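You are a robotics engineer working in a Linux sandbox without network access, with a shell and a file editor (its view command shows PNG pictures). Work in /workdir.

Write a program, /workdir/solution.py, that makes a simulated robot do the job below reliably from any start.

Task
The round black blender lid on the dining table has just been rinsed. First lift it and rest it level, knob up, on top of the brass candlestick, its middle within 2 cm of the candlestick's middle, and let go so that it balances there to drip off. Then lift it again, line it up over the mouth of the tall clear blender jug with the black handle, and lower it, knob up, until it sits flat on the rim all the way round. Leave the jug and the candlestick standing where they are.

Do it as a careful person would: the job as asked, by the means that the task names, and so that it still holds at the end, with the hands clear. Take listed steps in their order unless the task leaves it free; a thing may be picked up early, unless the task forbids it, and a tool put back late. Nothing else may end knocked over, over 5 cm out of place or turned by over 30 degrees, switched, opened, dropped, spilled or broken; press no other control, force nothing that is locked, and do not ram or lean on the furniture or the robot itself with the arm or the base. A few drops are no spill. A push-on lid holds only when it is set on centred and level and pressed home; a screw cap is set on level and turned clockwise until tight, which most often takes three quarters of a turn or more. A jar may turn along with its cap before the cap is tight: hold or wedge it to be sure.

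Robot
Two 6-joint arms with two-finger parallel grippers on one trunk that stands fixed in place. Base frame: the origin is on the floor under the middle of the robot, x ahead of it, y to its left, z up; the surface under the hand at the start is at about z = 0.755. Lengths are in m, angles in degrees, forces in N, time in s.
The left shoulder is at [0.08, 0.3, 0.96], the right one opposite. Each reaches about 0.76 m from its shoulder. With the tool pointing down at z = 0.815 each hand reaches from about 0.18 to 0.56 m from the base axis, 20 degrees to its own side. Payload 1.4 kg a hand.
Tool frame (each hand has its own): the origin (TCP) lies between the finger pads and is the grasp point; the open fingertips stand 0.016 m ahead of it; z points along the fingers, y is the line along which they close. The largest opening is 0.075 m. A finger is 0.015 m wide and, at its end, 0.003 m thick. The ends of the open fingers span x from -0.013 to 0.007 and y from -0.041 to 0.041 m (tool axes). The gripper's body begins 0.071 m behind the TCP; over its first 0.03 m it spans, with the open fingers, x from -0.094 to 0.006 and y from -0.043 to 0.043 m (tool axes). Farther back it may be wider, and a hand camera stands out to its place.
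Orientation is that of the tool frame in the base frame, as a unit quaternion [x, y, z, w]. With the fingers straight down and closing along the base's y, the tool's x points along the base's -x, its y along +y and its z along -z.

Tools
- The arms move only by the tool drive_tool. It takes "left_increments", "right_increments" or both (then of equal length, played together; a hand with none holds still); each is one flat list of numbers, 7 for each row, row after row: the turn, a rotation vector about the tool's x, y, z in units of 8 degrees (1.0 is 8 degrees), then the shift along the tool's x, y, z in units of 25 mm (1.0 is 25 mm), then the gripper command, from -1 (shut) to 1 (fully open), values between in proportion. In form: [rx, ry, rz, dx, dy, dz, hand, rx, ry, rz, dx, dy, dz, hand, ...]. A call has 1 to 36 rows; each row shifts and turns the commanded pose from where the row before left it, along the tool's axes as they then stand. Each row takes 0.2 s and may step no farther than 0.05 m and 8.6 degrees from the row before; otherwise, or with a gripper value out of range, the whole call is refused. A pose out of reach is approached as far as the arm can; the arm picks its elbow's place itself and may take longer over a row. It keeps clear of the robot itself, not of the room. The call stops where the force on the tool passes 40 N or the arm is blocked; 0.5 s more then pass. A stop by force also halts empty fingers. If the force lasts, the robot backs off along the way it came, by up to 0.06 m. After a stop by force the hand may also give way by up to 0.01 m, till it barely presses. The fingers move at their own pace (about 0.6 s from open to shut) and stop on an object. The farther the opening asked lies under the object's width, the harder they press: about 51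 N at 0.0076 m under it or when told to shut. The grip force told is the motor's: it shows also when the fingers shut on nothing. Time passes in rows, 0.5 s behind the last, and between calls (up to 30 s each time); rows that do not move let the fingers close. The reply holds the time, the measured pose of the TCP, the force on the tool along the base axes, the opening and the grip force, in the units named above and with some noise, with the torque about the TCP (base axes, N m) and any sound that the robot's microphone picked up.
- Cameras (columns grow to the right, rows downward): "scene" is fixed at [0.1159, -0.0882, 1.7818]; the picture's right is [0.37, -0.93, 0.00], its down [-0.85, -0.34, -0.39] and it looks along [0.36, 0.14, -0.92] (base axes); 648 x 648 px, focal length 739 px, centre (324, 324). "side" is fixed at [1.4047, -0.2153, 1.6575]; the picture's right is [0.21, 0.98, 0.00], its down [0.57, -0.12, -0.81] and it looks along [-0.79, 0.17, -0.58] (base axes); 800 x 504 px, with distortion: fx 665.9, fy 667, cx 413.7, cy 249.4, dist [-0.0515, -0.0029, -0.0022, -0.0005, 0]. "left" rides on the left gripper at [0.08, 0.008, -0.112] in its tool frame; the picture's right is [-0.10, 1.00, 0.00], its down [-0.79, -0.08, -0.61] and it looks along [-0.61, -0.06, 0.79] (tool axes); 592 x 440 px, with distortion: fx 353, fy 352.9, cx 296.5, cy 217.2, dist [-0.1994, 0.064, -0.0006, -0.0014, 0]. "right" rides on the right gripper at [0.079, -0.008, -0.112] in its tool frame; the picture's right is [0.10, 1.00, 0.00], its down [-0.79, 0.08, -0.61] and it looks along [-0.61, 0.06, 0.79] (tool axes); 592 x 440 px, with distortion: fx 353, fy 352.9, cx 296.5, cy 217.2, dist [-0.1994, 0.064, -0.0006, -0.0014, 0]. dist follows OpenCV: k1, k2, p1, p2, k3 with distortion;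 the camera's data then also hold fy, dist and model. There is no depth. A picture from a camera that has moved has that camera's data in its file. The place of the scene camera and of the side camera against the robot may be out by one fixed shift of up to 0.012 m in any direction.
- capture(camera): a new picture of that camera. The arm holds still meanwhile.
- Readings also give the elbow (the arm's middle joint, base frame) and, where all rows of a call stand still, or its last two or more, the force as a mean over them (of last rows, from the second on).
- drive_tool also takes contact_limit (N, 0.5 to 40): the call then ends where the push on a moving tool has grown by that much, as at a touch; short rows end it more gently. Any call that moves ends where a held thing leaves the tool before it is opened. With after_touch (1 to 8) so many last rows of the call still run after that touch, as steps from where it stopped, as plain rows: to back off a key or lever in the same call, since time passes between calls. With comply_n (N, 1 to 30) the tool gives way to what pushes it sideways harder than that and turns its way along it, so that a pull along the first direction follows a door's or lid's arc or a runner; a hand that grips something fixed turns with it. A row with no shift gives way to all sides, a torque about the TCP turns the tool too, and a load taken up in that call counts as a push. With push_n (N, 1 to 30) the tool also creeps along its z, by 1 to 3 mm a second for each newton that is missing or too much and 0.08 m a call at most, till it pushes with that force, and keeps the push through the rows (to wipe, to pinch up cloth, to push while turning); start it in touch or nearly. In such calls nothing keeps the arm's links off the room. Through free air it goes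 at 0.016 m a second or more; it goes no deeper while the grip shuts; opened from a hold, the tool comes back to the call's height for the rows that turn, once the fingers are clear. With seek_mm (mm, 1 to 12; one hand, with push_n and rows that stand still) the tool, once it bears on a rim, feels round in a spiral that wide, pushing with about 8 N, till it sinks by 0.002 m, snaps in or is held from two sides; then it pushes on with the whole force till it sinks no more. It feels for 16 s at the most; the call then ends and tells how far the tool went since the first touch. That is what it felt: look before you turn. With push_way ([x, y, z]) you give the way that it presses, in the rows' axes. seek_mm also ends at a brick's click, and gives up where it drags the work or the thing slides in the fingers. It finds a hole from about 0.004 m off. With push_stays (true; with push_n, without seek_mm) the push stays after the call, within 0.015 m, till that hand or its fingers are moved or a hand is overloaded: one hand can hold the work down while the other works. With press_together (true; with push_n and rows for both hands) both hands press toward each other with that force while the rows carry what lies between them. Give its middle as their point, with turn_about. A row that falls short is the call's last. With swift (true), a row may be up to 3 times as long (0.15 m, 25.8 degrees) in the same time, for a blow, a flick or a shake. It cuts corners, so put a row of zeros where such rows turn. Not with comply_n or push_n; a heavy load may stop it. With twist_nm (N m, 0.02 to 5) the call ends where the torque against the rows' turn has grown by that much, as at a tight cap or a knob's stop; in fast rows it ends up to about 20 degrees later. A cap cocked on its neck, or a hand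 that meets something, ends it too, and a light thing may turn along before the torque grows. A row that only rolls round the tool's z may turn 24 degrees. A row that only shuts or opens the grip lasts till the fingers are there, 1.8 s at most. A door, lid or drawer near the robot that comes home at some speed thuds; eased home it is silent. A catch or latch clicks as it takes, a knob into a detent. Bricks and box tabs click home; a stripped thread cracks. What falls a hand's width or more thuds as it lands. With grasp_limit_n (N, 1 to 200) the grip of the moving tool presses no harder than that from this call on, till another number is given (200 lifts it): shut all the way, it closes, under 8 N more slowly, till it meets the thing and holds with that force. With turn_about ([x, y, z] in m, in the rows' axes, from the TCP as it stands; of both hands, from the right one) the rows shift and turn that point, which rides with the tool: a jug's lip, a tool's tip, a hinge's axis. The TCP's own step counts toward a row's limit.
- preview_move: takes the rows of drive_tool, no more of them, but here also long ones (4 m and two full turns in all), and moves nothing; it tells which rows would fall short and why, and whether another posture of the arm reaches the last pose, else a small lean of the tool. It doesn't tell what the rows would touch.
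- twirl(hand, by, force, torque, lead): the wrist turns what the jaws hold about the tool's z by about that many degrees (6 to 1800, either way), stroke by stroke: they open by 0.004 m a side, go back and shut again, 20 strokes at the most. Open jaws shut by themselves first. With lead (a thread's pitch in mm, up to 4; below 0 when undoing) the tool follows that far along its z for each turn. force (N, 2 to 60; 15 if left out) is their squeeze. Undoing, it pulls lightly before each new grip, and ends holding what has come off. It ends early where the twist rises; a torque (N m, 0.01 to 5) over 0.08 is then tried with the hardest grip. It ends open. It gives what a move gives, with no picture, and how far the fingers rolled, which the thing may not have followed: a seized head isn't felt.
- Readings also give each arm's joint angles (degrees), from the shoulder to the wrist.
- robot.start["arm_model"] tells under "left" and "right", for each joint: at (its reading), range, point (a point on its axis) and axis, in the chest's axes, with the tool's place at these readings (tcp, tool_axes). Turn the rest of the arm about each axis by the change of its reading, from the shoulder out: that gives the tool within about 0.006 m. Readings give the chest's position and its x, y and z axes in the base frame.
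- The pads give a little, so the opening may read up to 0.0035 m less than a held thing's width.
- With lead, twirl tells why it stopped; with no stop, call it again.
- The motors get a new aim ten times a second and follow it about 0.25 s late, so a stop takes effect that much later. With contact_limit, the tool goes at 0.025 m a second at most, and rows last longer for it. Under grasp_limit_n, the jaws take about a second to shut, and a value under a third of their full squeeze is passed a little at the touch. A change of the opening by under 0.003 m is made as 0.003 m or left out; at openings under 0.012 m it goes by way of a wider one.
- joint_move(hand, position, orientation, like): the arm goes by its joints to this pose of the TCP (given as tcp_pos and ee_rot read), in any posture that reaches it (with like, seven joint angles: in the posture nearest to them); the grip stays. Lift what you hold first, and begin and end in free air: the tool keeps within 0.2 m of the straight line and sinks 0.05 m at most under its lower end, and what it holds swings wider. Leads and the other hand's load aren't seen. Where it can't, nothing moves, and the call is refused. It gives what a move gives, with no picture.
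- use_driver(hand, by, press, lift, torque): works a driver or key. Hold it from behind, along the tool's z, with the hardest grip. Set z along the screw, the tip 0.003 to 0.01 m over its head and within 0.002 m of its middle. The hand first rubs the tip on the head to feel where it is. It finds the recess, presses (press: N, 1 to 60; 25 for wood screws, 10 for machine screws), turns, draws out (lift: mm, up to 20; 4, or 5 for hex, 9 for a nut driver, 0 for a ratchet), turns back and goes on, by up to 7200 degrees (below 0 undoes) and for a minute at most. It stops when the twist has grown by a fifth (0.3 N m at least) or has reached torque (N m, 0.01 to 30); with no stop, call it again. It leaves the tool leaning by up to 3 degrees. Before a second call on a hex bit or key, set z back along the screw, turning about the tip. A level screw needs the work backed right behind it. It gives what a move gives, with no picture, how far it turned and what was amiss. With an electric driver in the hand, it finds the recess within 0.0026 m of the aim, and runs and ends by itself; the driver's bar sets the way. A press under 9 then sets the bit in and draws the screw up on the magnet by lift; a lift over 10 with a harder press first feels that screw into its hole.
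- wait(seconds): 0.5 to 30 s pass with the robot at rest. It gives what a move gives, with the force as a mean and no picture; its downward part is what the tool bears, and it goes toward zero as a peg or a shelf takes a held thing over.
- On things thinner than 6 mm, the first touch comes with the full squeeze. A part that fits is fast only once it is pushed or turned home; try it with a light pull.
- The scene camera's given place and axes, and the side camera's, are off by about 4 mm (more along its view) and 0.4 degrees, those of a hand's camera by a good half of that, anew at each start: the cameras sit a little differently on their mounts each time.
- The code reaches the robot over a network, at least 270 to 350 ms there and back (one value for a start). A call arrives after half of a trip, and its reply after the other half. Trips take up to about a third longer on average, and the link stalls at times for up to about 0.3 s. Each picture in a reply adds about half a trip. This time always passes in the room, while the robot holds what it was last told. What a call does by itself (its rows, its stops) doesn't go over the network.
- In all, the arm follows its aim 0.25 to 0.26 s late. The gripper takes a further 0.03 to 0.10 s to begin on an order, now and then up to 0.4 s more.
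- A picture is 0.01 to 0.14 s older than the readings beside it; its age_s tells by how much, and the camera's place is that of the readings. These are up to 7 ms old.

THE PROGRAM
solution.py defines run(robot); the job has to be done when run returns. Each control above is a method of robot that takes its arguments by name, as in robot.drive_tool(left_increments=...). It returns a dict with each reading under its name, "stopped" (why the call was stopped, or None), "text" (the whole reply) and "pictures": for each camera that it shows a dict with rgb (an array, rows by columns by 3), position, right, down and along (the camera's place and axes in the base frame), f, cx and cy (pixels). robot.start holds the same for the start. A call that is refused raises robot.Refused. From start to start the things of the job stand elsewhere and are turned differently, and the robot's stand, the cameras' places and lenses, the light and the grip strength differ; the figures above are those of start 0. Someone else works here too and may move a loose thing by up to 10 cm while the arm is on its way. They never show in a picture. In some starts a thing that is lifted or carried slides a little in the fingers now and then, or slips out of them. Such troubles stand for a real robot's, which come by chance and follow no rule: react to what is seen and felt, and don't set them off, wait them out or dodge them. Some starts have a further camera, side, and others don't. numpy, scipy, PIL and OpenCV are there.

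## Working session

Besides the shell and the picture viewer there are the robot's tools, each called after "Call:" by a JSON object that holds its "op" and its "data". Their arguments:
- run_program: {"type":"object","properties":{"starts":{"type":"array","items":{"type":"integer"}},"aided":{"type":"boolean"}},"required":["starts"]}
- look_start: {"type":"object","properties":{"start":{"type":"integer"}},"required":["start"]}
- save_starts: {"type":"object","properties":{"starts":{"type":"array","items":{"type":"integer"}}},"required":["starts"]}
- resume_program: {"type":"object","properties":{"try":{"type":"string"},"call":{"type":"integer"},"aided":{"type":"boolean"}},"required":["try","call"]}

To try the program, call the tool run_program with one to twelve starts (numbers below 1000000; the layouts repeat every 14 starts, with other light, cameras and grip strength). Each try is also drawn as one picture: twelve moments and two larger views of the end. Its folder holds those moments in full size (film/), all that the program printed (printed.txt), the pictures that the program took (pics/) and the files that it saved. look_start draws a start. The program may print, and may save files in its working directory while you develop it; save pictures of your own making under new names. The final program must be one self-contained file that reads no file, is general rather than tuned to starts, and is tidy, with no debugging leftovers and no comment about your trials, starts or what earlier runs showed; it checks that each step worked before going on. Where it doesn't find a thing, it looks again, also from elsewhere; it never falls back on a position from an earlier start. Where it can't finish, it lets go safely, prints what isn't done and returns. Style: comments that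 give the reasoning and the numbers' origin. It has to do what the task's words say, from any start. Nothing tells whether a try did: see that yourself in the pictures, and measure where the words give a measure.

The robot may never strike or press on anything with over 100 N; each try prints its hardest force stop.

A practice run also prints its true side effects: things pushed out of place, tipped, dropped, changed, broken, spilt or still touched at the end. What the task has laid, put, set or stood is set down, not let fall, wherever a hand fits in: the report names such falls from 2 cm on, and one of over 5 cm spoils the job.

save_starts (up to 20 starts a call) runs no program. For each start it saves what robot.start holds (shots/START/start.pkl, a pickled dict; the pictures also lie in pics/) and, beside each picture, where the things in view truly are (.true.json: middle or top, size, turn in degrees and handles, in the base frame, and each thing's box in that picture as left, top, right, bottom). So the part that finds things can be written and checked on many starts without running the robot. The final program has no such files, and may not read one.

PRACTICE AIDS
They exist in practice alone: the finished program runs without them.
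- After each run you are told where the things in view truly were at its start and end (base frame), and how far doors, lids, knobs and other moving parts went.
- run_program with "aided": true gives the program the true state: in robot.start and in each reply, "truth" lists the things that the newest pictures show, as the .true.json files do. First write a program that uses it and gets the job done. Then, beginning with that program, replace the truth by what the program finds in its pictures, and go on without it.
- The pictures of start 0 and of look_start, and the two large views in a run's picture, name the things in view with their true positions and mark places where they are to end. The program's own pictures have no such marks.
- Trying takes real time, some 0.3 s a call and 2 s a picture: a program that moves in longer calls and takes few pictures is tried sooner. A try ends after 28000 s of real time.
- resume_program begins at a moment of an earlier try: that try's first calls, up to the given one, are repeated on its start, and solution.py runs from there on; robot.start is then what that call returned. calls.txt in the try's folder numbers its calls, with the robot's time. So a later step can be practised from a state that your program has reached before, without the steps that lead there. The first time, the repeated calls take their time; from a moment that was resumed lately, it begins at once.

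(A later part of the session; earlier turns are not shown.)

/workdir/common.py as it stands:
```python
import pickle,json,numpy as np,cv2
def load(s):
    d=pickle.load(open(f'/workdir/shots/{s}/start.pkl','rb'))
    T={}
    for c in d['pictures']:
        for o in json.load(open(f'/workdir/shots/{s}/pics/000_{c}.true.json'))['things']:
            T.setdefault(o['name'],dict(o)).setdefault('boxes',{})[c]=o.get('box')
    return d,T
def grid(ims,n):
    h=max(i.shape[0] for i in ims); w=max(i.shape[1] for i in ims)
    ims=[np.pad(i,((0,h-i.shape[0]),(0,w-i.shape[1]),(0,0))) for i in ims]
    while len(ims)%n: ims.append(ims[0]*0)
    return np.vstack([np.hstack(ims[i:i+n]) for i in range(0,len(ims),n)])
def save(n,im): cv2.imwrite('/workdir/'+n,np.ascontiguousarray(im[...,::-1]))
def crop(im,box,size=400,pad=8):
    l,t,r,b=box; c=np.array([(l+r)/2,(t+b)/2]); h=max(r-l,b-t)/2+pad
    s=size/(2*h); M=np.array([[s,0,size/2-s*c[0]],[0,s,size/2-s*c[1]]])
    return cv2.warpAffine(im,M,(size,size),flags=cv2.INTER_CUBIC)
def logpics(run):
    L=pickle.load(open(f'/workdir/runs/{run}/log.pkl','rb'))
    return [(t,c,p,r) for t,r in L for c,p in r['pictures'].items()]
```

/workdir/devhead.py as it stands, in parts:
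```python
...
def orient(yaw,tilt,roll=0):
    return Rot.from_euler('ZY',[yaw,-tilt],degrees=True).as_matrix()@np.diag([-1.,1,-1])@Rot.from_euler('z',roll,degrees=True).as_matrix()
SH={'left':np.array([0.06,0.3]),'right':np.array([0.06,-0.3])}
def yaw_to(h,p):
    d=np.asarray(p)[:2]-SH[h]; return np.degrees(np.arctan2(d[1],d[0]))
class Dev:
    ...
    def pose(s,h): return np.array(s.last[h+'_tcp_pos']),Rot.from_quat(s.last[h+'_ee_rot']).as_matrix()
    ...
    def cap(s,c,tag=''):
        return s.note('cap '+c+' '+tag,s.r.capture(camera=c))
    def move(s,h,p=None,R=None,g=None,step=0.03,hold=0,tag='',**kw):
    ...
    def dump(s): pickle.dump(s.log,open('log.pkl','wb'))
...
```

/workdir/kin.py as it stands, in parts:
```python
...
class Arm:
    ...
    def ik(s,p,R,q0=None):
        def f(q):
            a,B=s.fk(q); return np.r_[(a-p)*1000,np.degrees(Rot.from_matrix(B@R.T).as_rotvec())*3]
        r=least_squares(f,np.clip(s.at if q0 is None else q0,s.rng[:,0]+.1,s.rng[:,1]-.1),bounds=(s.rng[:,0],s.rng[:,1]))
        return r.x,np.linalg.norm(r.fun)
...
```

View /workdir/m0.png

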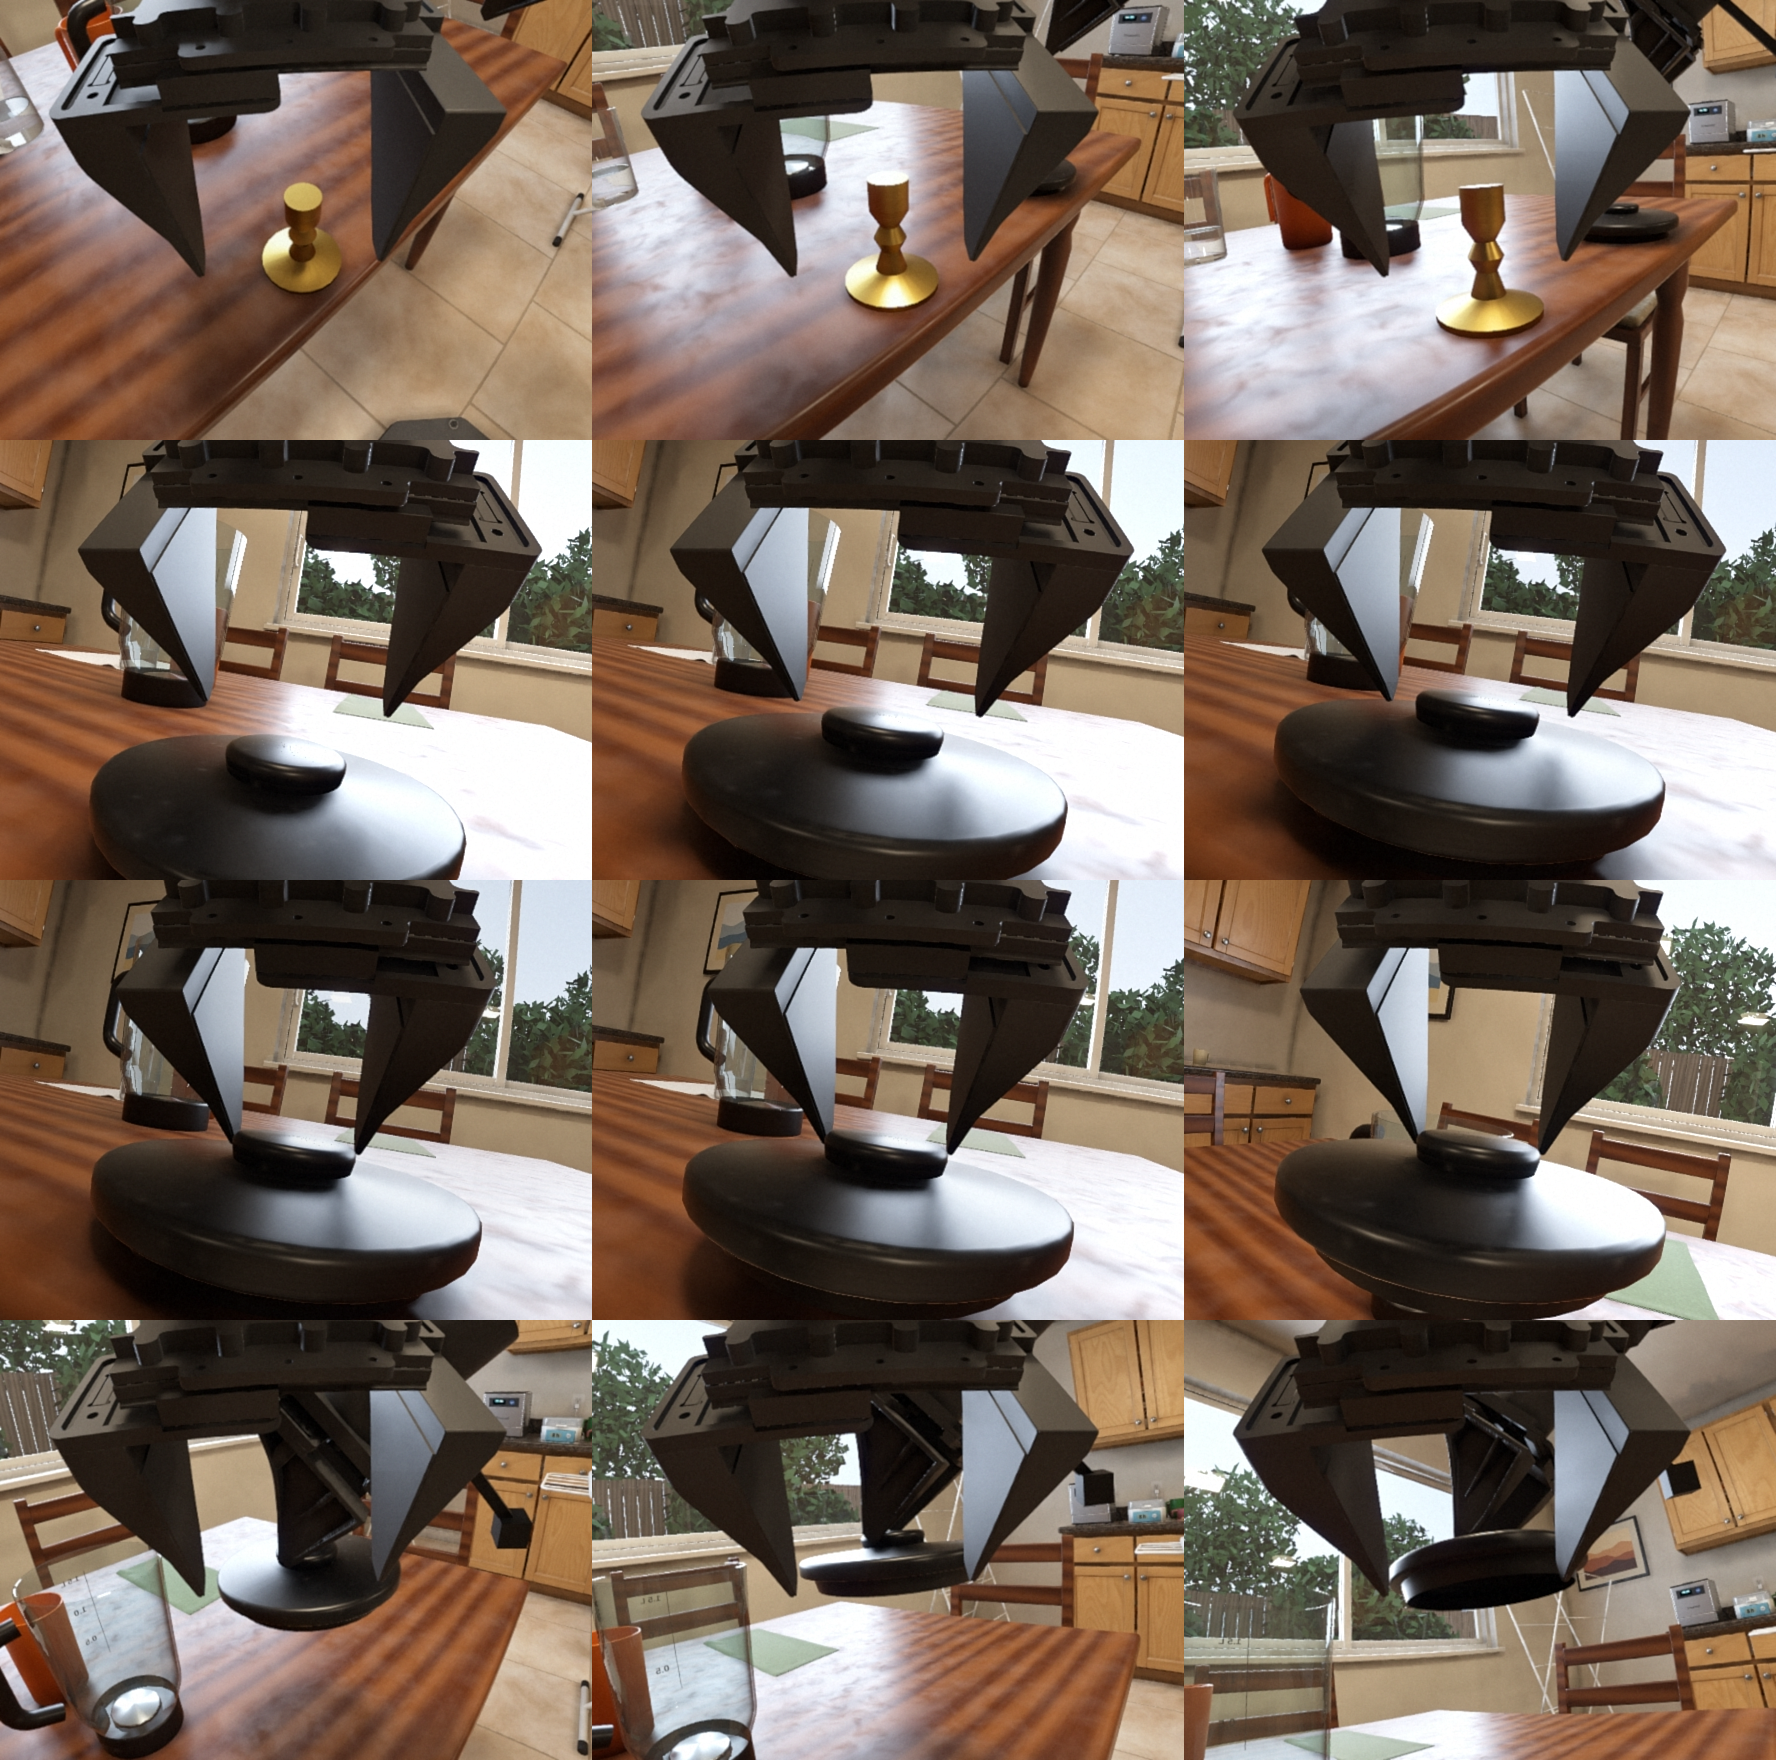

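```bash
cd /workdir; cat >> common.py <<'E'
def proj(p,X):
    R=np.array([p['right'],p['down'],p['along']]); Y=(np.asarray(X)-p['position'])@R.T
    x=Y[...,0]/Y[...,2];y=Y[...,1]/Y[...,2]
    if 'dist' in p:
        k1,k2,p1,p2,k3=p['dist'];r2=x*x+y*y;g=1+k1*r2+k2*r2*r2+k3*r2**3
        x,y=x*g+2*p1*x*y+p2*(r2+2*x*x),y*g+p1*(r2+2*y*y)+2*p2*x*y
    return np.stack([p['f']*x+p['cx'],p.get('fy',p['f'])*y+p['cy']],-1)
def rect(p,c,w,h,ppm,gamma=1):
    c=np.array(c,float);d=c-p['position'];u=np.cross(d,[0,0,1]);u/=np.linalg.norm(u)
    a,b=np.meshgrid(np.arange(-w*ppm/2,w*ppm/2)/ppm,-np.arange(-h*ppm/2,h*ppm/2)/ppm)
    uv=proj(p,c+a[...,None]*u+b[...,None]*np.array([0,0,1.])).astype(np.float32)
    im=cv2.remap(p['rgb'],uv[...,0],uv[...,1],cv2.INTER_CUBIC)
    return (255*(im/255.)**gamma).astype(np.uint8)
E
python3 -c "
from common import *
P=[x for x in logpics('003_start3')[4:] if x[1] in ('left','right')]
a=rect(P[2][2],[0.433,0.054,0.797],0.1,0.13,5000,.7)
b=rect(P[10][2],[0.516,-0.122,0.962],0.19,0.065,5000,.45)
c=rect(P[11][2],[0.516,-0.122,0.962],0.19,0.065,5000,.45)
d=(255*(P[8][2]['rgb'][::-1,::-1]/255.)**.5).astype(np.uint8)[200:440,60:520]
e=(255*(P[5][2]['rgb'][::-1,::-1]/255.)**.5).astype(np.uint8)[200:440,60:520]
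top=np.hstack([a,np.vstack([b,c])])
save('m0.png',grid([top,cv2.resize(np.hstack([d,e]),(1450,378),interpolation=cv2.INTER_CUBIC)],1)[:1030])
"
```

```text
(no output)
```

View /workdir/m0.png

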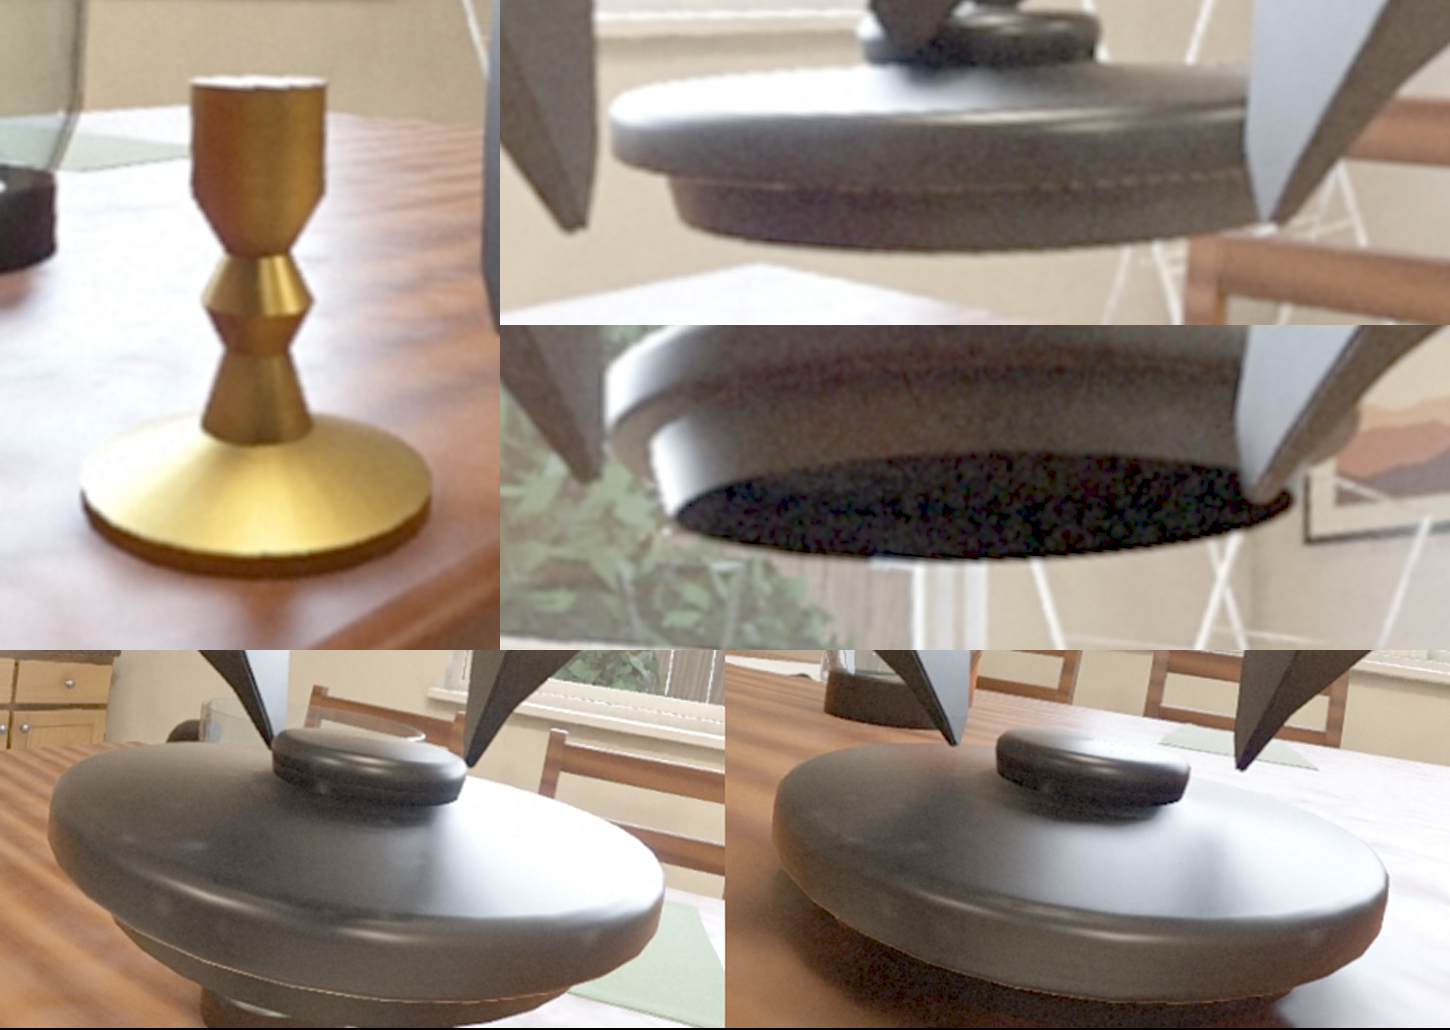

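```bash
cd /workdir; cat devhead.py > aided.py; sed -n '/^class Arm/,/return r.x/p' kin.py >> aided.py; cat >> aided.py <<'E'
from scipy.optimize import least_squares
UP=np.array([0,0,1.])
def reach_ok(A,h,p,tilt,m=0.015):
    y=yaw_to(h,p); f=np.array([np.cos(np.radians(y)),np.sin(np.radians(y)),0])
    return A.ik(p+m*f,orient(y,tilt))[1]<1
def plan(A,h,pts):
    for t in range(35,80,2):
        if all(reach_ok(A[h],h,p,t) for p in pts): return t
    return 99
def lid(D):
    o=D.truth['blender lid']; c=np.array(o['centre']); k=np.array(o['handles'][0]); return c,k,o['tilt']
def jug(D):
    J=D.truth['blender jug']; a=np.radians(J['yaw']); c=np.array(J['centre']); c[:2]-=0.027*np.array([np.cos(a),np.sin(a)]); c[2]=0.96; return c
def stick(D):
    c=np.array(D.truth['brass candlestick']['centre']); c[2]=0.84; return c
def goto(D,h,p,R,tol=0.0012,n=5,tag=''):
    D.move(h,p+0,R,tag=tag)
    for i in range(n):
        e=p-D.pose(h)[0]
        if np.linalg.norm(e)<tol: break
        D.move(h,D.cmd[h][0]+e,R,tag=tag+'+')
def nudge(D,h,e,tag): return D.move(h,D.cmd[h][0]+e,tag=tag)
def rep(D,h,tag):
    c,k,t=lid(D); print('   ##',tag,'lid',c,'tilt',t,'lid-tcp mm',((c-D.pose(h)[0])*1000).round(1),'stick',stick(D),'jug',jug(D))
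def pick(D,h,tilt):
    for k in range(3):
        c=lid(D)[0]; y=yaw_to(h,c); R=orient(y,tilt); fw=np.array([np.cos(np.radians(y)),np.sin(np.radians(y)),0])
        top=c+0.020*UP
        D.move(h,top+0.07*UP-0.06*fw,R,g=1,tag='pre'); D.cap(h,'pre'); rep(D,h,'pre')
        if np.linalg.norm(lid(D)[0]-c)<0.005: break
    G=top+(-0.007+0.016*np.cos(np.radians(tilt))+0.004)*UP-0.004*fw
    G[2]=top[2]-0.009+0.016*np.cos(np.radians(tilt))+0.002*np.sin(np.radians(tilt))-0.004
    D.move(h,G+0.025*UP,R,tag='over'); D.cap(h,'over'); rep(D,h,'over')
    for dz in (0.012,0.005,0.0,0.0):
        nudge(D,h,G+dz*UP-D.pose(h)[0],'down')
    D.cap(h,'down'); rep(D,h,'down')
    D.move(h,g=-1,hold=2,tag='close'); D.cap(h,'closed'); rep(D,h,'closed')
    nudge(D,h,0.045*UP,'lift'); D.cap(h,'lifted'); rep(D,h,'lifted')
    return fw
def held(D,h): return D.last[h+'_grip_width']>0.03
def place(D,h,tilt,tf,seat,tag):
    T=tf(D); off=lid(D)[0]-D.pose(h)[0]
    y=yaw_to(h,T); R=orient(y,tilt); fw=np.array([np.cos(np.radians(y)),np.sin(np.radians(y)),0])
    goal=lambda dz: tf(D)+(0.0195+dz)*UP
    p=D.cmd[h][0].copy(); 
    if tag=='jug':
        p[2]=goal(0.03)[2]-off[2]; D.move(h,p,tag='raise')
    else:
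        p[2]=goal(0.03)[2]-off[2]; D.move(h,p,tag='raise')
        if np.hypot(*(jug(D)-T)[:2])<0.4:
            w=np.array([T[0]-0.03,min(T[1],p[1]),p[2]]); D.move(h,w,orient(yaw_to(h,w),tilt),tag='via')
    D.move(h,goal(0.03)-off,R,tag='carry'); D.cap(h,tag+' hover'); D.cap('scene',tag+' hover'); rep(D,h,'hover')
    if not held(D,h): return False
    for dz in (0.02,0.012,0.006,0.004):
        nudge(D,h,goal(dz)-lid(D)[0],'lower'); rep(D,h,'lower')
    D.cap(h,tag+' low'); D.cap('scene',tag+' low')
    for i in range(12):
        e=goal(0)-lid(D)[0]; e[2]=-0.003
        nudge(D,h,e,'seat'); rep(D,h,'seat')
        if lid(D)[0][2]<goal(-seat)[2]+0.0012: break
    nudge(D,h,-0.003*UP,'press'); rep(D,h,'press'); nudge(D,h,-0.003*UP,'press'); rep(D,h,'press')
    D.cap(h,tag+' seated'); D.cap('scene',tag+' seated')
    D.move(h,g=1,hold=2,tag='open'); rep(D,h,'open'); D.cap(h,tag+' open')
    nudge(D,h,0.035*UP-0.01*fw,'leave'); nudge(D,h,0.02*UP-0.10*fw,'leave'); D.cap(h,tag+' left'); rep(D,h,'left')
    return True
def run(robot):
    D=Dev(robot); A={h:Arm(robot.start,h) for h in SH}
    try:
        home={h:D.cmd[h] for h in SH}
        D.move('left',[0.30,0.42,0.98],tag='park'); D.move('right',[0.30,-0.38,0.95],tag='park')
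        D.cap('scene','survey')
        if 'side' in robot.start['pictures']: D.cap('side','survey')
        t1=plan(A,'right',[lid(D)[0]+0.02*UP,stick(D)+0.075*UP]); print('tilt1',t1)
        pick(D,'right',t1)
        if not place(D,'right',t1,stick,0,'stick'): D.cap('scene','lost'); return
        D.move('right',[0.30,-0.38,0.98],orient(0,20),tag='park'); D.cap('scene','on stick')
        t2=plan(A,'left',[stick(D)+0.04*UP,jug(D)+0.07*UP]); print('tilt2',t2)
        pick(D,'left',t2)
        if not place(D,'left',t2,jug,0.012,'jug'): D.cap('scene','lost'); return
        D.move('left',[0.30,0.42,1.05],orient(0,30),tag='park'); D.cap('scene','on jug'); rep(D,'left','end')
    finally: D.dump()
E
cp aided.py solution.py
```

```text
(no output)
```

Call:
{"op": "run_program", "data": {"starts": [3], "aided": true}}

```text
start 3: the program ran to its end; ended at 97 s after 86 calls; force stops 0; side effects: none; picture: runs/004_start3/film.png
truly, at the start (base frame, m): blender lid middle [0.467, -0.222, 0.774], turned -90.0 degrees; brass candlestick middle [0.433, 0.054, 0.797], turned 163.0 degrees; blender jug middle [0.685, 0.022, 0.858], turned 93.0 degrees
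truly, at the end (base frame, m): blender lid middle [0.687, -0.005, 0.967], turned -51.0 degrees; brass candlestick middle [0.433, 0.054, 0.797], turned 164.0 degrees; blender jug middle [0.685, 0.022, 0.858], turned 93.0 degrees
t 80.1 cmd [ 0.6808 -0.0083  0.9849] err mm [ 6.3 -0.9 10.8] rot [-1.  -2.2 -0.2] F [7.1, -3.6, 2.6] w 0.0505 54.6 None []
   ## seat lid [ 0.688 -0.005  0.971] tilt 3 lid-tcp mm [  0.9   4.2 -24.7] stick [0.433 0.054 0.84 ] jug [ 0.6864 -0.005   0.96  ]
seat left t 81.2 cmd [ 0.6792 -0.0082  0.9819] err mm [ 7.5 -1.3 13.4] rot [-1.1 -2.6  0. ] F [7.8, -2.8, 1.4] w 0.0505 55.1 None []
   ## seat lid [ 0.688 -0.005  0.97 ] tilt 3 lid-tcp mm [  1.3   4.5 -25.3] stick [0.433 0.054 0.84 ] jug [ 0.6864 -0.005   0.96  ]
seat left t 82.3 cmd [ 0.6776 -0.0082  0.9789] err mm [ 8.3 -1.3 16. ] rot [-1.3 -3.2  0.1] F [13.4, -6.0, 1.9] w 0.0505 54.9 None []
   ## seat lid [ 0.687 -0.005  0.969] tilt 2 lid-tcp mm [  1.1   4.5 -25.9] stick [0.433 0.054 0.84 ] jug [ 0.6864 -0.005   0.96  ]
seat left t 83.3 cmd [ 0.677  -0.0082  0.9759] err mm [ 8.1 -1.3 17.9] rot [-1.5 -3.4  0.1] F [3.1, -0.6, 2.3] w 0.0505 55.0 None []
   ## seat lid [ 0.686 -0.005  0.969] tilt 2 lid-tcp mm [  0.9   4.5 -24.8] stick [0.433 0.054 0.84 ] jug [ 0.6864 -0.005   0.96  ]
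press left t 84.4 cmd [ 0.677  -0.0082  0.9729] err mm [ 8.1 -1.5 20.5] rot [-1.5 -3.5  0.2] F [4.1, -0.4, 0.9] w 0.0505 55.2 None []
   ## press lid [ 0.687 -0.005  0.969] tilt 1 lid-tcp mm [  1.9   4.7 -24.4] stick [0.433 0.054 0.84 ] jug [ 0.6864 -0.005   0.96  ]
press left t 85.5 cmd [ 0.677  -0.0082  0.9699] err mm [ 8.6 -1.7 23.2] rot [-1.6 -3.9  0.3] F [5.4, -2.1, 2.8] w 0.0505 55.2 None []
   ## press lid [ 0.687 -0.005  0.968] tilt 1 lid-tcp mm [  1.4   4.9 -25.1] stick [0.433 0.054 0.84 ] jug [ 0.6864 -0.005   0.96  ]
open left t 88.3 cmd [ 0.677  -0.0082  0.9699] err mm [ 8.  -1.8 22.4] rot [-1.6 -3.7  0.3] F [5.6, -2.5, 2.0] w 0.0747 0.0 None []
   ## open lid [ 0.687 -0.005  0.967] tilt 0 lid-tcp mm [  2.    5.  -25.3] stick [0.433 0.054 0.84 ] jug [ 0.6864 -0.005   0.96  ]
leave left t 90.1 cmd [ 0.668  -0.0038  1.0049] err mm [  3.4   0.8 -10.5] rot [0.3 0.1 0.3] F [1.7, -0.3, -1.1] w 0.0747 0.0 None []
leave left t 91.8 cmd [0.5781 0.04   1.0249] err mm [ 3.6  1.4 -5.6] rot [0.5 0.5 0.3] F [7.5, -3.9, 1.1] w 0.0747 0.0 None []
   ## left lid [ 0.687 -0.005  0.967] tilt 0 lid-tcp mm [105.3 -46.4 -52.3] stick [0.433 0.054 0.84 ] jug [ 0.6864 -0.005   0.96  ]
park left t 96.4 cmd [0.3  0.42 1.05] err mm [-0.9 -2.1 -1.5] rot [-0.1  0.3  0.2] F [0.7, -2.0, -1.4] w 0.0747 0.1 None []
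   ## end lid [ 0.687 -0.005  0.967] tilt 0 lid-tcp mm [ 387.9 -422.9  -81.5] stick [0.433 0.054 0.84 ] jug [ 0.6864 -0.005   0.96  ]
```

```bash
cd /workdir; grep -v '^park' runs/004_start3/printed.txt | sed -e 's/ stick \[.*//' -e 's/ None \[\]//' -e 's/ t [0-9.]* cmd/ /' -e 's/   ## /    #/' | awk '/#/{printf " |%s\n",$0;next}{printf "%s%s",(NR>1&&p!~/#/?"":""),$0; getline n; if(n~/#/){sub(/ *#[a-z]* /,"",n); print " | " n} else {print ""; printf "%s\n", n}}' | sed -e 's/  */ /g' | cut -c1-190 | head -64
```

```text
tilt1 35
pre right [ 0.4081 -0.2333 0.864 ] err mm [ 2. -0.5 2.5] rot [ 0.2 -0.3 0.1] F [0.4, -1.4, 2.9] w 0.075 0.1
 | #pre lid [ 0.467 -0.222 0.774] tilt 0 lid-tcp mm [ 56.9 11.8 -92.5]
over right [ 0.4631 -0.2228 0.8203] err mm [-1.9 -1.5 0.9] rot [ 0. 0.4 -0. ] F [-7.0, -0.5, 2.0] w 0.075 0.1 | lid [ 0.467 -0.222 0.774] tilt 0 lid-tcp mm [ 5.8 2.3 -47.2]
down right [ 0.4649 -0.2212 0.8063] err mm [ 0.9 -1.1 3.6] rot [0.1 0. 0.2] F [-1.1, -0.7, 2.1] w 0.075 0.1
down right [ 0.4622 -0.2217 0.7967] err mm [ 3.3 -0.5 5.3] rot [ 0.3 -0.4 0.2] F [0.1, -0.3, 3.7] w 0.075 0.1
down right [ 0.4598 -0.2222 0.7899] err mm [ 2.5 -0.7 5.1] rot [ 0.3 -0.4 0.2] F [0.4, -0.4, 2.6] w 0.075 0.1
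down right [ 0.4606 -0.2221 0.7902] err mm [ 1.5 -0.4 4.3] rot [ 0.2 -0.3 0.1] F [-3.5, -1.7, 2.6] w 0.075 0.0
 | #down lid [ 0.467 -0.222 0.774] tilt 0 lid-tcp mm [ 4.9 0.5 -20.5]
close right [ 0.4606 -0.2221 0.7902] err mm [ 1.8 -0. 4.3] rot [ 0.2 -0.4 0.3] F [-2.3, -1.8, 3.0] w 0.0499 55.1 | lid [ 0.467 -0.222 0.775] tilt 0 lid-tcp mm [ 4.6 0.1 -19.5]
lift right [ 0.4606 -0.2221 0.8352] err mm [-6.3 -1.4 -9.5] rot [-0.2 1.5 0.2] F [0.6, -1.4, -3.7] w 0.0499 54.7 | lid [ 0.458 -0.223 0.805] tilt 2 lid-tcp mm [ 3.7 0.5 -20.7]
raise right [ 0.4606 -0.2221 0.9102] err mm [ -5. -1.2 -11.4] rot [-0.4 1.7 0.2] F [-4.0, -1.0, -4.4] w 0.0499 54.9
via right [ 0.403 -0.2221 0.9102] err mm [ 0.8 -3. -2.9] rot [ 0. 0.8 -0.2] F [2.8, 0.1, 0.6] w 0.0499 54.5
carry right [0.4293 0.0535 0.9102] err mm [-3.9 -4.3 -2.7] rot [-0.1 0.4 -0.7] F [-5.5, -6.4, -2.1] w 0.0499 55.3 | lid [0.429 0.056 0.885] tilt 1 lid-tcp mm [ 3.6 6.8 -22.5]
lower right [0.4333 0.0515 0.9047] err mm [-6.8 -3.3 -4.2] rot [-0.8 0.9 -0.4] F [-6.3, -6.0, -2.0] w 0.0499 54.9 | lid [0.429 0.055 0.878] tilt 2 lid-tcp mm [ 2.5 6.8 -22.5]
lower right [0.4373 0.0505 0.8982] err mm [-6.9 -2. -3.1] rot [-0.7 0.9 -0.3] F [-1.7, -1.2, 0.2] w 0.0499 54.7 | lid [0.432 0.056 0.872] tilt 2 lid-tcp mm [ 1.6 7.5 -23.1]
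lower right [0.4383 0.0485 0.8917] err mm [-3.8 0.3 2. ] rot [-0. 0.2 -0.3] F [0.8, 1.5, 1.5] w 0.0499 55.0 | lid [0.437 0.057 0.871] tilt 1 lid-tcp mm [ 2.5 8.2 -22.7]
lower right [0.4343 0.0455 0.8842] err mm [-3.4 -0.2 -1.7] rot [-0.4 0.6 -0.4] F [2.8, 2.8, -0.3] w 0.0499 54.7 | lid [0.433 0.053 0.86 ] tilt 1 lid-tcp mm [ 2.1 7.7 -22.5]
seat right [0.4343 0.0465 0.8812] err mm [-2.8 -0.6 1.3] rot [-0.2 0.4 -0.3] F [0.7, 0.4, 0.0] w 0.0499 55.1 | lid [0.434 0.054 0.86 ] tilt 1 lid-tcp mm [ 2.5 8.1 -22.5]
press right [0.4343 0.0465 0.8782] err mm [-1.7 0.2 3.7] rot [ 0. 0.1 -0.3] F [-1.8, -1.9, 1.0] w 0.0499 55.4 | lid [0.435 0.055 0.86 ] tilt 1 lid-tcp mm [ 2.4 8.3 -21.9]
press right [0.4343 0.0465 0.8752] err mm [-0.2 1.6 6.5] rot [ 0.4 -0.3 -0.4] F [-1.0, 1.2, 2.4] w 0.0499 55.2 | lid [0.437 0.056 0.86 ] tilt 1 lid-tcp mm [ 2.9 7.9 -21.7]
open right [0.4343 0.0465 0.8752] err mm [0.2 2. 6.8] rot [ 0.5 -0.6 -0.1] F [0.2, 0.0, 2.5] w 0.075 0.1 | lid [0.436 0.056 0.86 ] tilt 0 lid-tcp mm [ 1.5 7.5 -22. ]
leave right [0.427 0.0396 0.9102] err mm [ -2.9 -1.5 -10.1] rot [-0.7 0.8 -0.1] F [-0.7, -0.5, -3.8] w 0.075 0.1
leave right [ 0.3545 -0.0292 0.9302] err mm [ 0.9 0.9 -2.6] rot [-0. 0. -0.1] F [4.4, 4.7, 0.3] w 0.075 0.1
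 | #left lid [0.437 0.056 0.859] tilt 0 lid-tcp mm [ 81.6 84.3 -68.6]
tilt2 71
pre left [0.3866 0.0886 0.949 ] err mm [ 1.9 -0. 3.5] rot [-0.5 -0. 0.2] F [0.5, 1.7, 4.0] w 0.075 0.1
 | #pre lid [0.437 0.056 0.859] tilt 0 lid-tcp mm [ 48.5 -32.6 -93.5]
over left [0.4336 0.0582 0.8981] err mm [-2.5 3.6 -2.1] rot [-0.2 0.6 0.2] F [-4.1, 3.1, 2.8] w 0.075 0.0 | lid [0.437 0.056 0.859] tilt 0 lid-tcp mm [ 5.9 -5.8 -37. ]
down left [0.4362 0.0545 0.8872] err mm [-2.7 4.1 -2.4] rot [-0.1 0.5 0.1] F [-2.7, 2.3, 2.7] w 0.075 0.0
down left [0.4363 0.0541 0.8805] err mm [-0.9 2.7 2.9] rot [-0.4 -0.1 0.2] F [-2.3, 2.4, 3.2] w 0.075 0.1
down left [0.4346 0.0555 0.8702] err mm [ 5.1 -1.8 12.4] rot [-1.6 -1.8 0.1] F [-1.4, 3.1, 4.9] w 0.075 0.0
down left [0.4285 0.06 0.8607] err mm [10. -5.2 21.2] rot [-2.4 -3.2 0. ] F [1.0, 0.2, 3.6] w 0.075 0.1
 | #down lid [0.437 0.056 0.86 ] tilt 1 lid-tcp mm [ -1.5 1.2 -21.9]
close left [0.4285 0.06 0.8607] err mm [ 9.8 -5.4 21.2] rot [-2.5 -3.2 0.2] F [0.8, -0.5, 3.8] w 0.0505 54.6 | lid [0.44 0.06 0.86] tilt 1 lid-tcp mm [ 1.7 5.4 -21.9]
lift left [0.4285 0.06 0.9057] err mm [ -6.5 5.2 -14.3] rot [1.1 2.3 0.2] F [0.5, -0.1, -6.2] w 0.0505 54.9 | lid [0.421 0.071 0.869] tilt 8 lid-tcp mm [ -1. 5.8 -22.4]
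raise left [0.4285 0.06 1.0319] err mm [ -2.9 1.6 -12.7] rot [1. 1.9 0.1] F [-0.3, 0.0, -4.2] w 0.0505 55.4
carry left [ 0.6874 -0.0108 1.0319] err mm [-4.3 -1.6 -4.1] rot [ 0.6 0.8 -0.5] F [-16.2, 7.6, -5.4] w 0.0505 55.0
 | #hover lid [ 0.681 -0.01 1.003] tilt 7 lid-tcp mm [ -2.1 2.4 -24.8]
lower left [ 0.6928 -0.0057 1.0284] err mm [-3.3 -0.6 -5.2] rot [ 0.5 1. -0.1] F [-10.2, 3.7, -4.4] w 0.0505 55.7 | lid [ 0.687 -0.005 0.998] tilt 7 lid-tcp mm [ -2.5 1.3 -25.2]
lower left [ 0.6922 -0.0057 1.0219] err mm [ -3.1 -0.1 -16.3] rot [1. 2.1 0.1] F [8.3, -4.1, 0.7] w 0.0505 54.6 | lid [ 0.686 -0.004 0.979] tilt 8 lid-tcp mm [ -3.1 1.8 -26.6]
lower left [ 0.6927 -0.0067 1.0284] err mm [-3. 0.2 -3.6] rot [ 0.4 0.8 -0. ] F [-7.8, 3.8, -2.8] w 0.0505 54.9 | lid [ 0.687 -0.005 1. ] tilt 7 lid-tcp mm [ -2.7 1.5 -24.8]
lower left [ 0.6921 -0.0066 1.0119] err mm [ -0.7 -1.4 -10.6] rot [ 0.6 1.2 -0. ] F [11.4, -6.1, 2.5] w 0.0505 54.8 | lid [ 0.689 -0.005 0.975] tilt 7 lid-tcp mm [ -2.4 3. -26.3]
seat left [ 0.6895 -0.0066 1.0089] err mm [ 1.2 -1.6 -8.6] rot [ 0.3 0.5 -0. ] F [8.8, -4.6, 1.9] w 0.0505 55.4 | lid [ 0.689 -0.005 0.974] tilt 6 lid-tcp mm [ -1.7 3.2 -26.3]
seat left [ 0.6869 -0.0065 1.0059] err mm [ 2.4 -2. -6.1] rot [ 0.1 0.1 -0.1] F [11.4, -6.0, 1.3] w 0.0505 55.0 | lid [ 0.688 -0.005 0.974] tilt 6 lid-tcp mm [ -1.3 3.5 -25.8]
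seat left [ 0.6853 -0.0065 1.0029] err mm [ 2.3 -2. -3.6] rot [-0. -0.3 -0.1] F [5.7, -3.0, 0.5] w 0.0505 55.0 | lid [ 0.687 -0.005 0.973] tilt 5 lid-tcp mm [ -0.6 3.5 -26.3]
seat left [ 0.6847 -0.0065 0.9999] err mm [ 3.6 -1.8 -1.2] rot [-0.3 -0.6 -0.1] F [8.1, -3.4, 1.4] w 0.0505 55.1 | lid [ 0.688 -0.005 0.973] tilt 5 lid-tcp mm [ -0.3 3.3 -25.7]
seat left [ 0.6831 -0.0064 0.9969] err mm [ 3.7 -1.4 1.4] rot [-0.4 -0.9 -0.2] F [9.2, -4.8, 1.1] w 0.0505 54.8 | lid [ 0.686 -0.004 0.973] tilt 5 lid-tcp mm [ -0.8 3.8 -25.3]
seat left [ 0.6835 -0.0074 0.9939] err mm [ 3.4 -0.7 3.9] rot [-0.5 -0.9 -0.2] F [7.3, -3.1, 2.5] w 0.0505 55.2 | lid [ 0.687 -0.004 0.972] tilt 4 lid-tcp mm [ 0.1 4.1 -25.8]
seat left [ 0.683 -0.0084 0.9909] err mm [ 4.7 -0.4 6.2] rot [-0.6 -1.3 -0.1] F [7.6, -3.2, 1.4] w 0.0505 54.6 | lid [ 0.688 -0.005 0.972] tilt 4 lid-tcp mm [ 0.3 3.8 -25.1]
seat left [ 0.6814 -0.0083 0.9879] err mm [ 5.5 -0.6 8.6] rot [-0.9 -2. -0.2] F [9.2, -3.8, 1.8] w 0.0505 54.7 | lid [ 0.687 -0.005 0.971] tilt 3 lid-tcp mm [ 0.1 3.9 -25.5]
seat left [ 0.6808 -0.0083 0.9849] err mm [ 6.3 -0.9 10.8] rot [-1. -2.2 -0.2] F [7.1, -3.6, 2.6] w 0.0505 54.6 | lid [ 0.688 -0.005 0.971] tilt 3 lid-tcp mm [ 0.9 4.2 -24.7]
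seat left [ 0.6792 -0.0082 0.9819] err mm [ 7.5 -1.3 13.4] rot [-1.1 -2.6 0. ] F [7.8, -2.8, 1.4] w 0.0505 55.1 | lid [ 0.688 -0.005 0.97 ] tilt 3 lid-tcp mm [ 1.3 4.5 -25.3]
seat left [ 0.6776 -0.0082 0.9789] err mm [ 8.3 -1.3 16. ] rot [-1.3 -3.2 0.1] F [13.4, -6.0, 1.9] w 0.0505 54.9 | lid [ 0.687 -0.005 0.969] tilt 2 lid-tcp mm [ 1.1 4.5 -25.9]
seat left [ 0.677 -0.0082 0.9759] err mm [ 8.1 -1.3 17.9] rot [-1.5 -3.4 0.1] F [3.1, -0.6, 2.3] w 0.0505 55.0 | lid [ 0.686 -0.005 0.969] tilt 2 lid-tcp mm [ 0.9 4.5 -24.8]
press left [ 0.677 -0.0082 0.9729] err mm [ 8.1 -1.5 20.5] rot [-1.5 -3.5 0.2] F [4.1, -0.4, 0.9] w 0.0505 55.2 | lid [ 0.687 -0.005 0.969] tilt 1 lid-tcp mm [ 1.9 4.7 -24.4]
press left [ 0.677 -0.0082 0.9699] err mm [ 8.6 -1.7 23.2] rot [-1.6 -3.9 0.3] F [5.4, -2.1, 2.8] w 0.0505 55.2 | lid [ 0.687 -0.005 0.968] tilt 1 lid-tcp mm [ 1.4 4.9 -25.1]
open left [ 0.677 -0.0082 0.9699] err mm [ 8. -1.8 22.4] rot [-1.6 -3.7 0.3] F [5.6, -2.5, 2.0] w 0.0747 0.0 | lid [ 0.687 -0.005 0.967] tilt 0 lid-tcp mm [ 2. 5. -25.3]
leave left [ 0.668 -0.0038 1.0049] err mm [ 3.4 0.8 -10.5] rot [0.3 0.1 0.3] F [1.7, -0.3, -1.1] w 0.0747 0.0
leave left [0.5781 0.04 1.0249] err mm [ 3.6 1.4 -5.6] rot [0.5 0.5 0.3] F [7.5, -3.9, 1.1] w 0.0747 0.0
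 | #left lid [ 0.687 -0.005 0.967] tilt 0 lid-tcp mm [105.3 -46.4 -52.3]
 | #end lid [ 0.687 -0.005 0.967] tilt 0 lid-tcp mm [ 387.9 -422.9 -81.5]
```

```bash
cd /workdir; python3 -c "
from common import *
P=logpics('004_start3')
ims=[]
for t,c,p,r in P:
    if any(k in t for k in ['left pre','left down','jug hover','jug low','jug seated','jug left','stick hover','stick low','stick left']):
        im=p['rgb'][::-1,::-1] if c!='scene' else p['rgb'][:480]
        im=cv2.resize(im,(480,356),interpolation=cv2.INTER_AREA); cv2.putText(im,t,(5,15),0,.5,(0,255,0)); ims.append(im)
save('m0.png',grid(ims,4))
"
```

```text
(no output)
```

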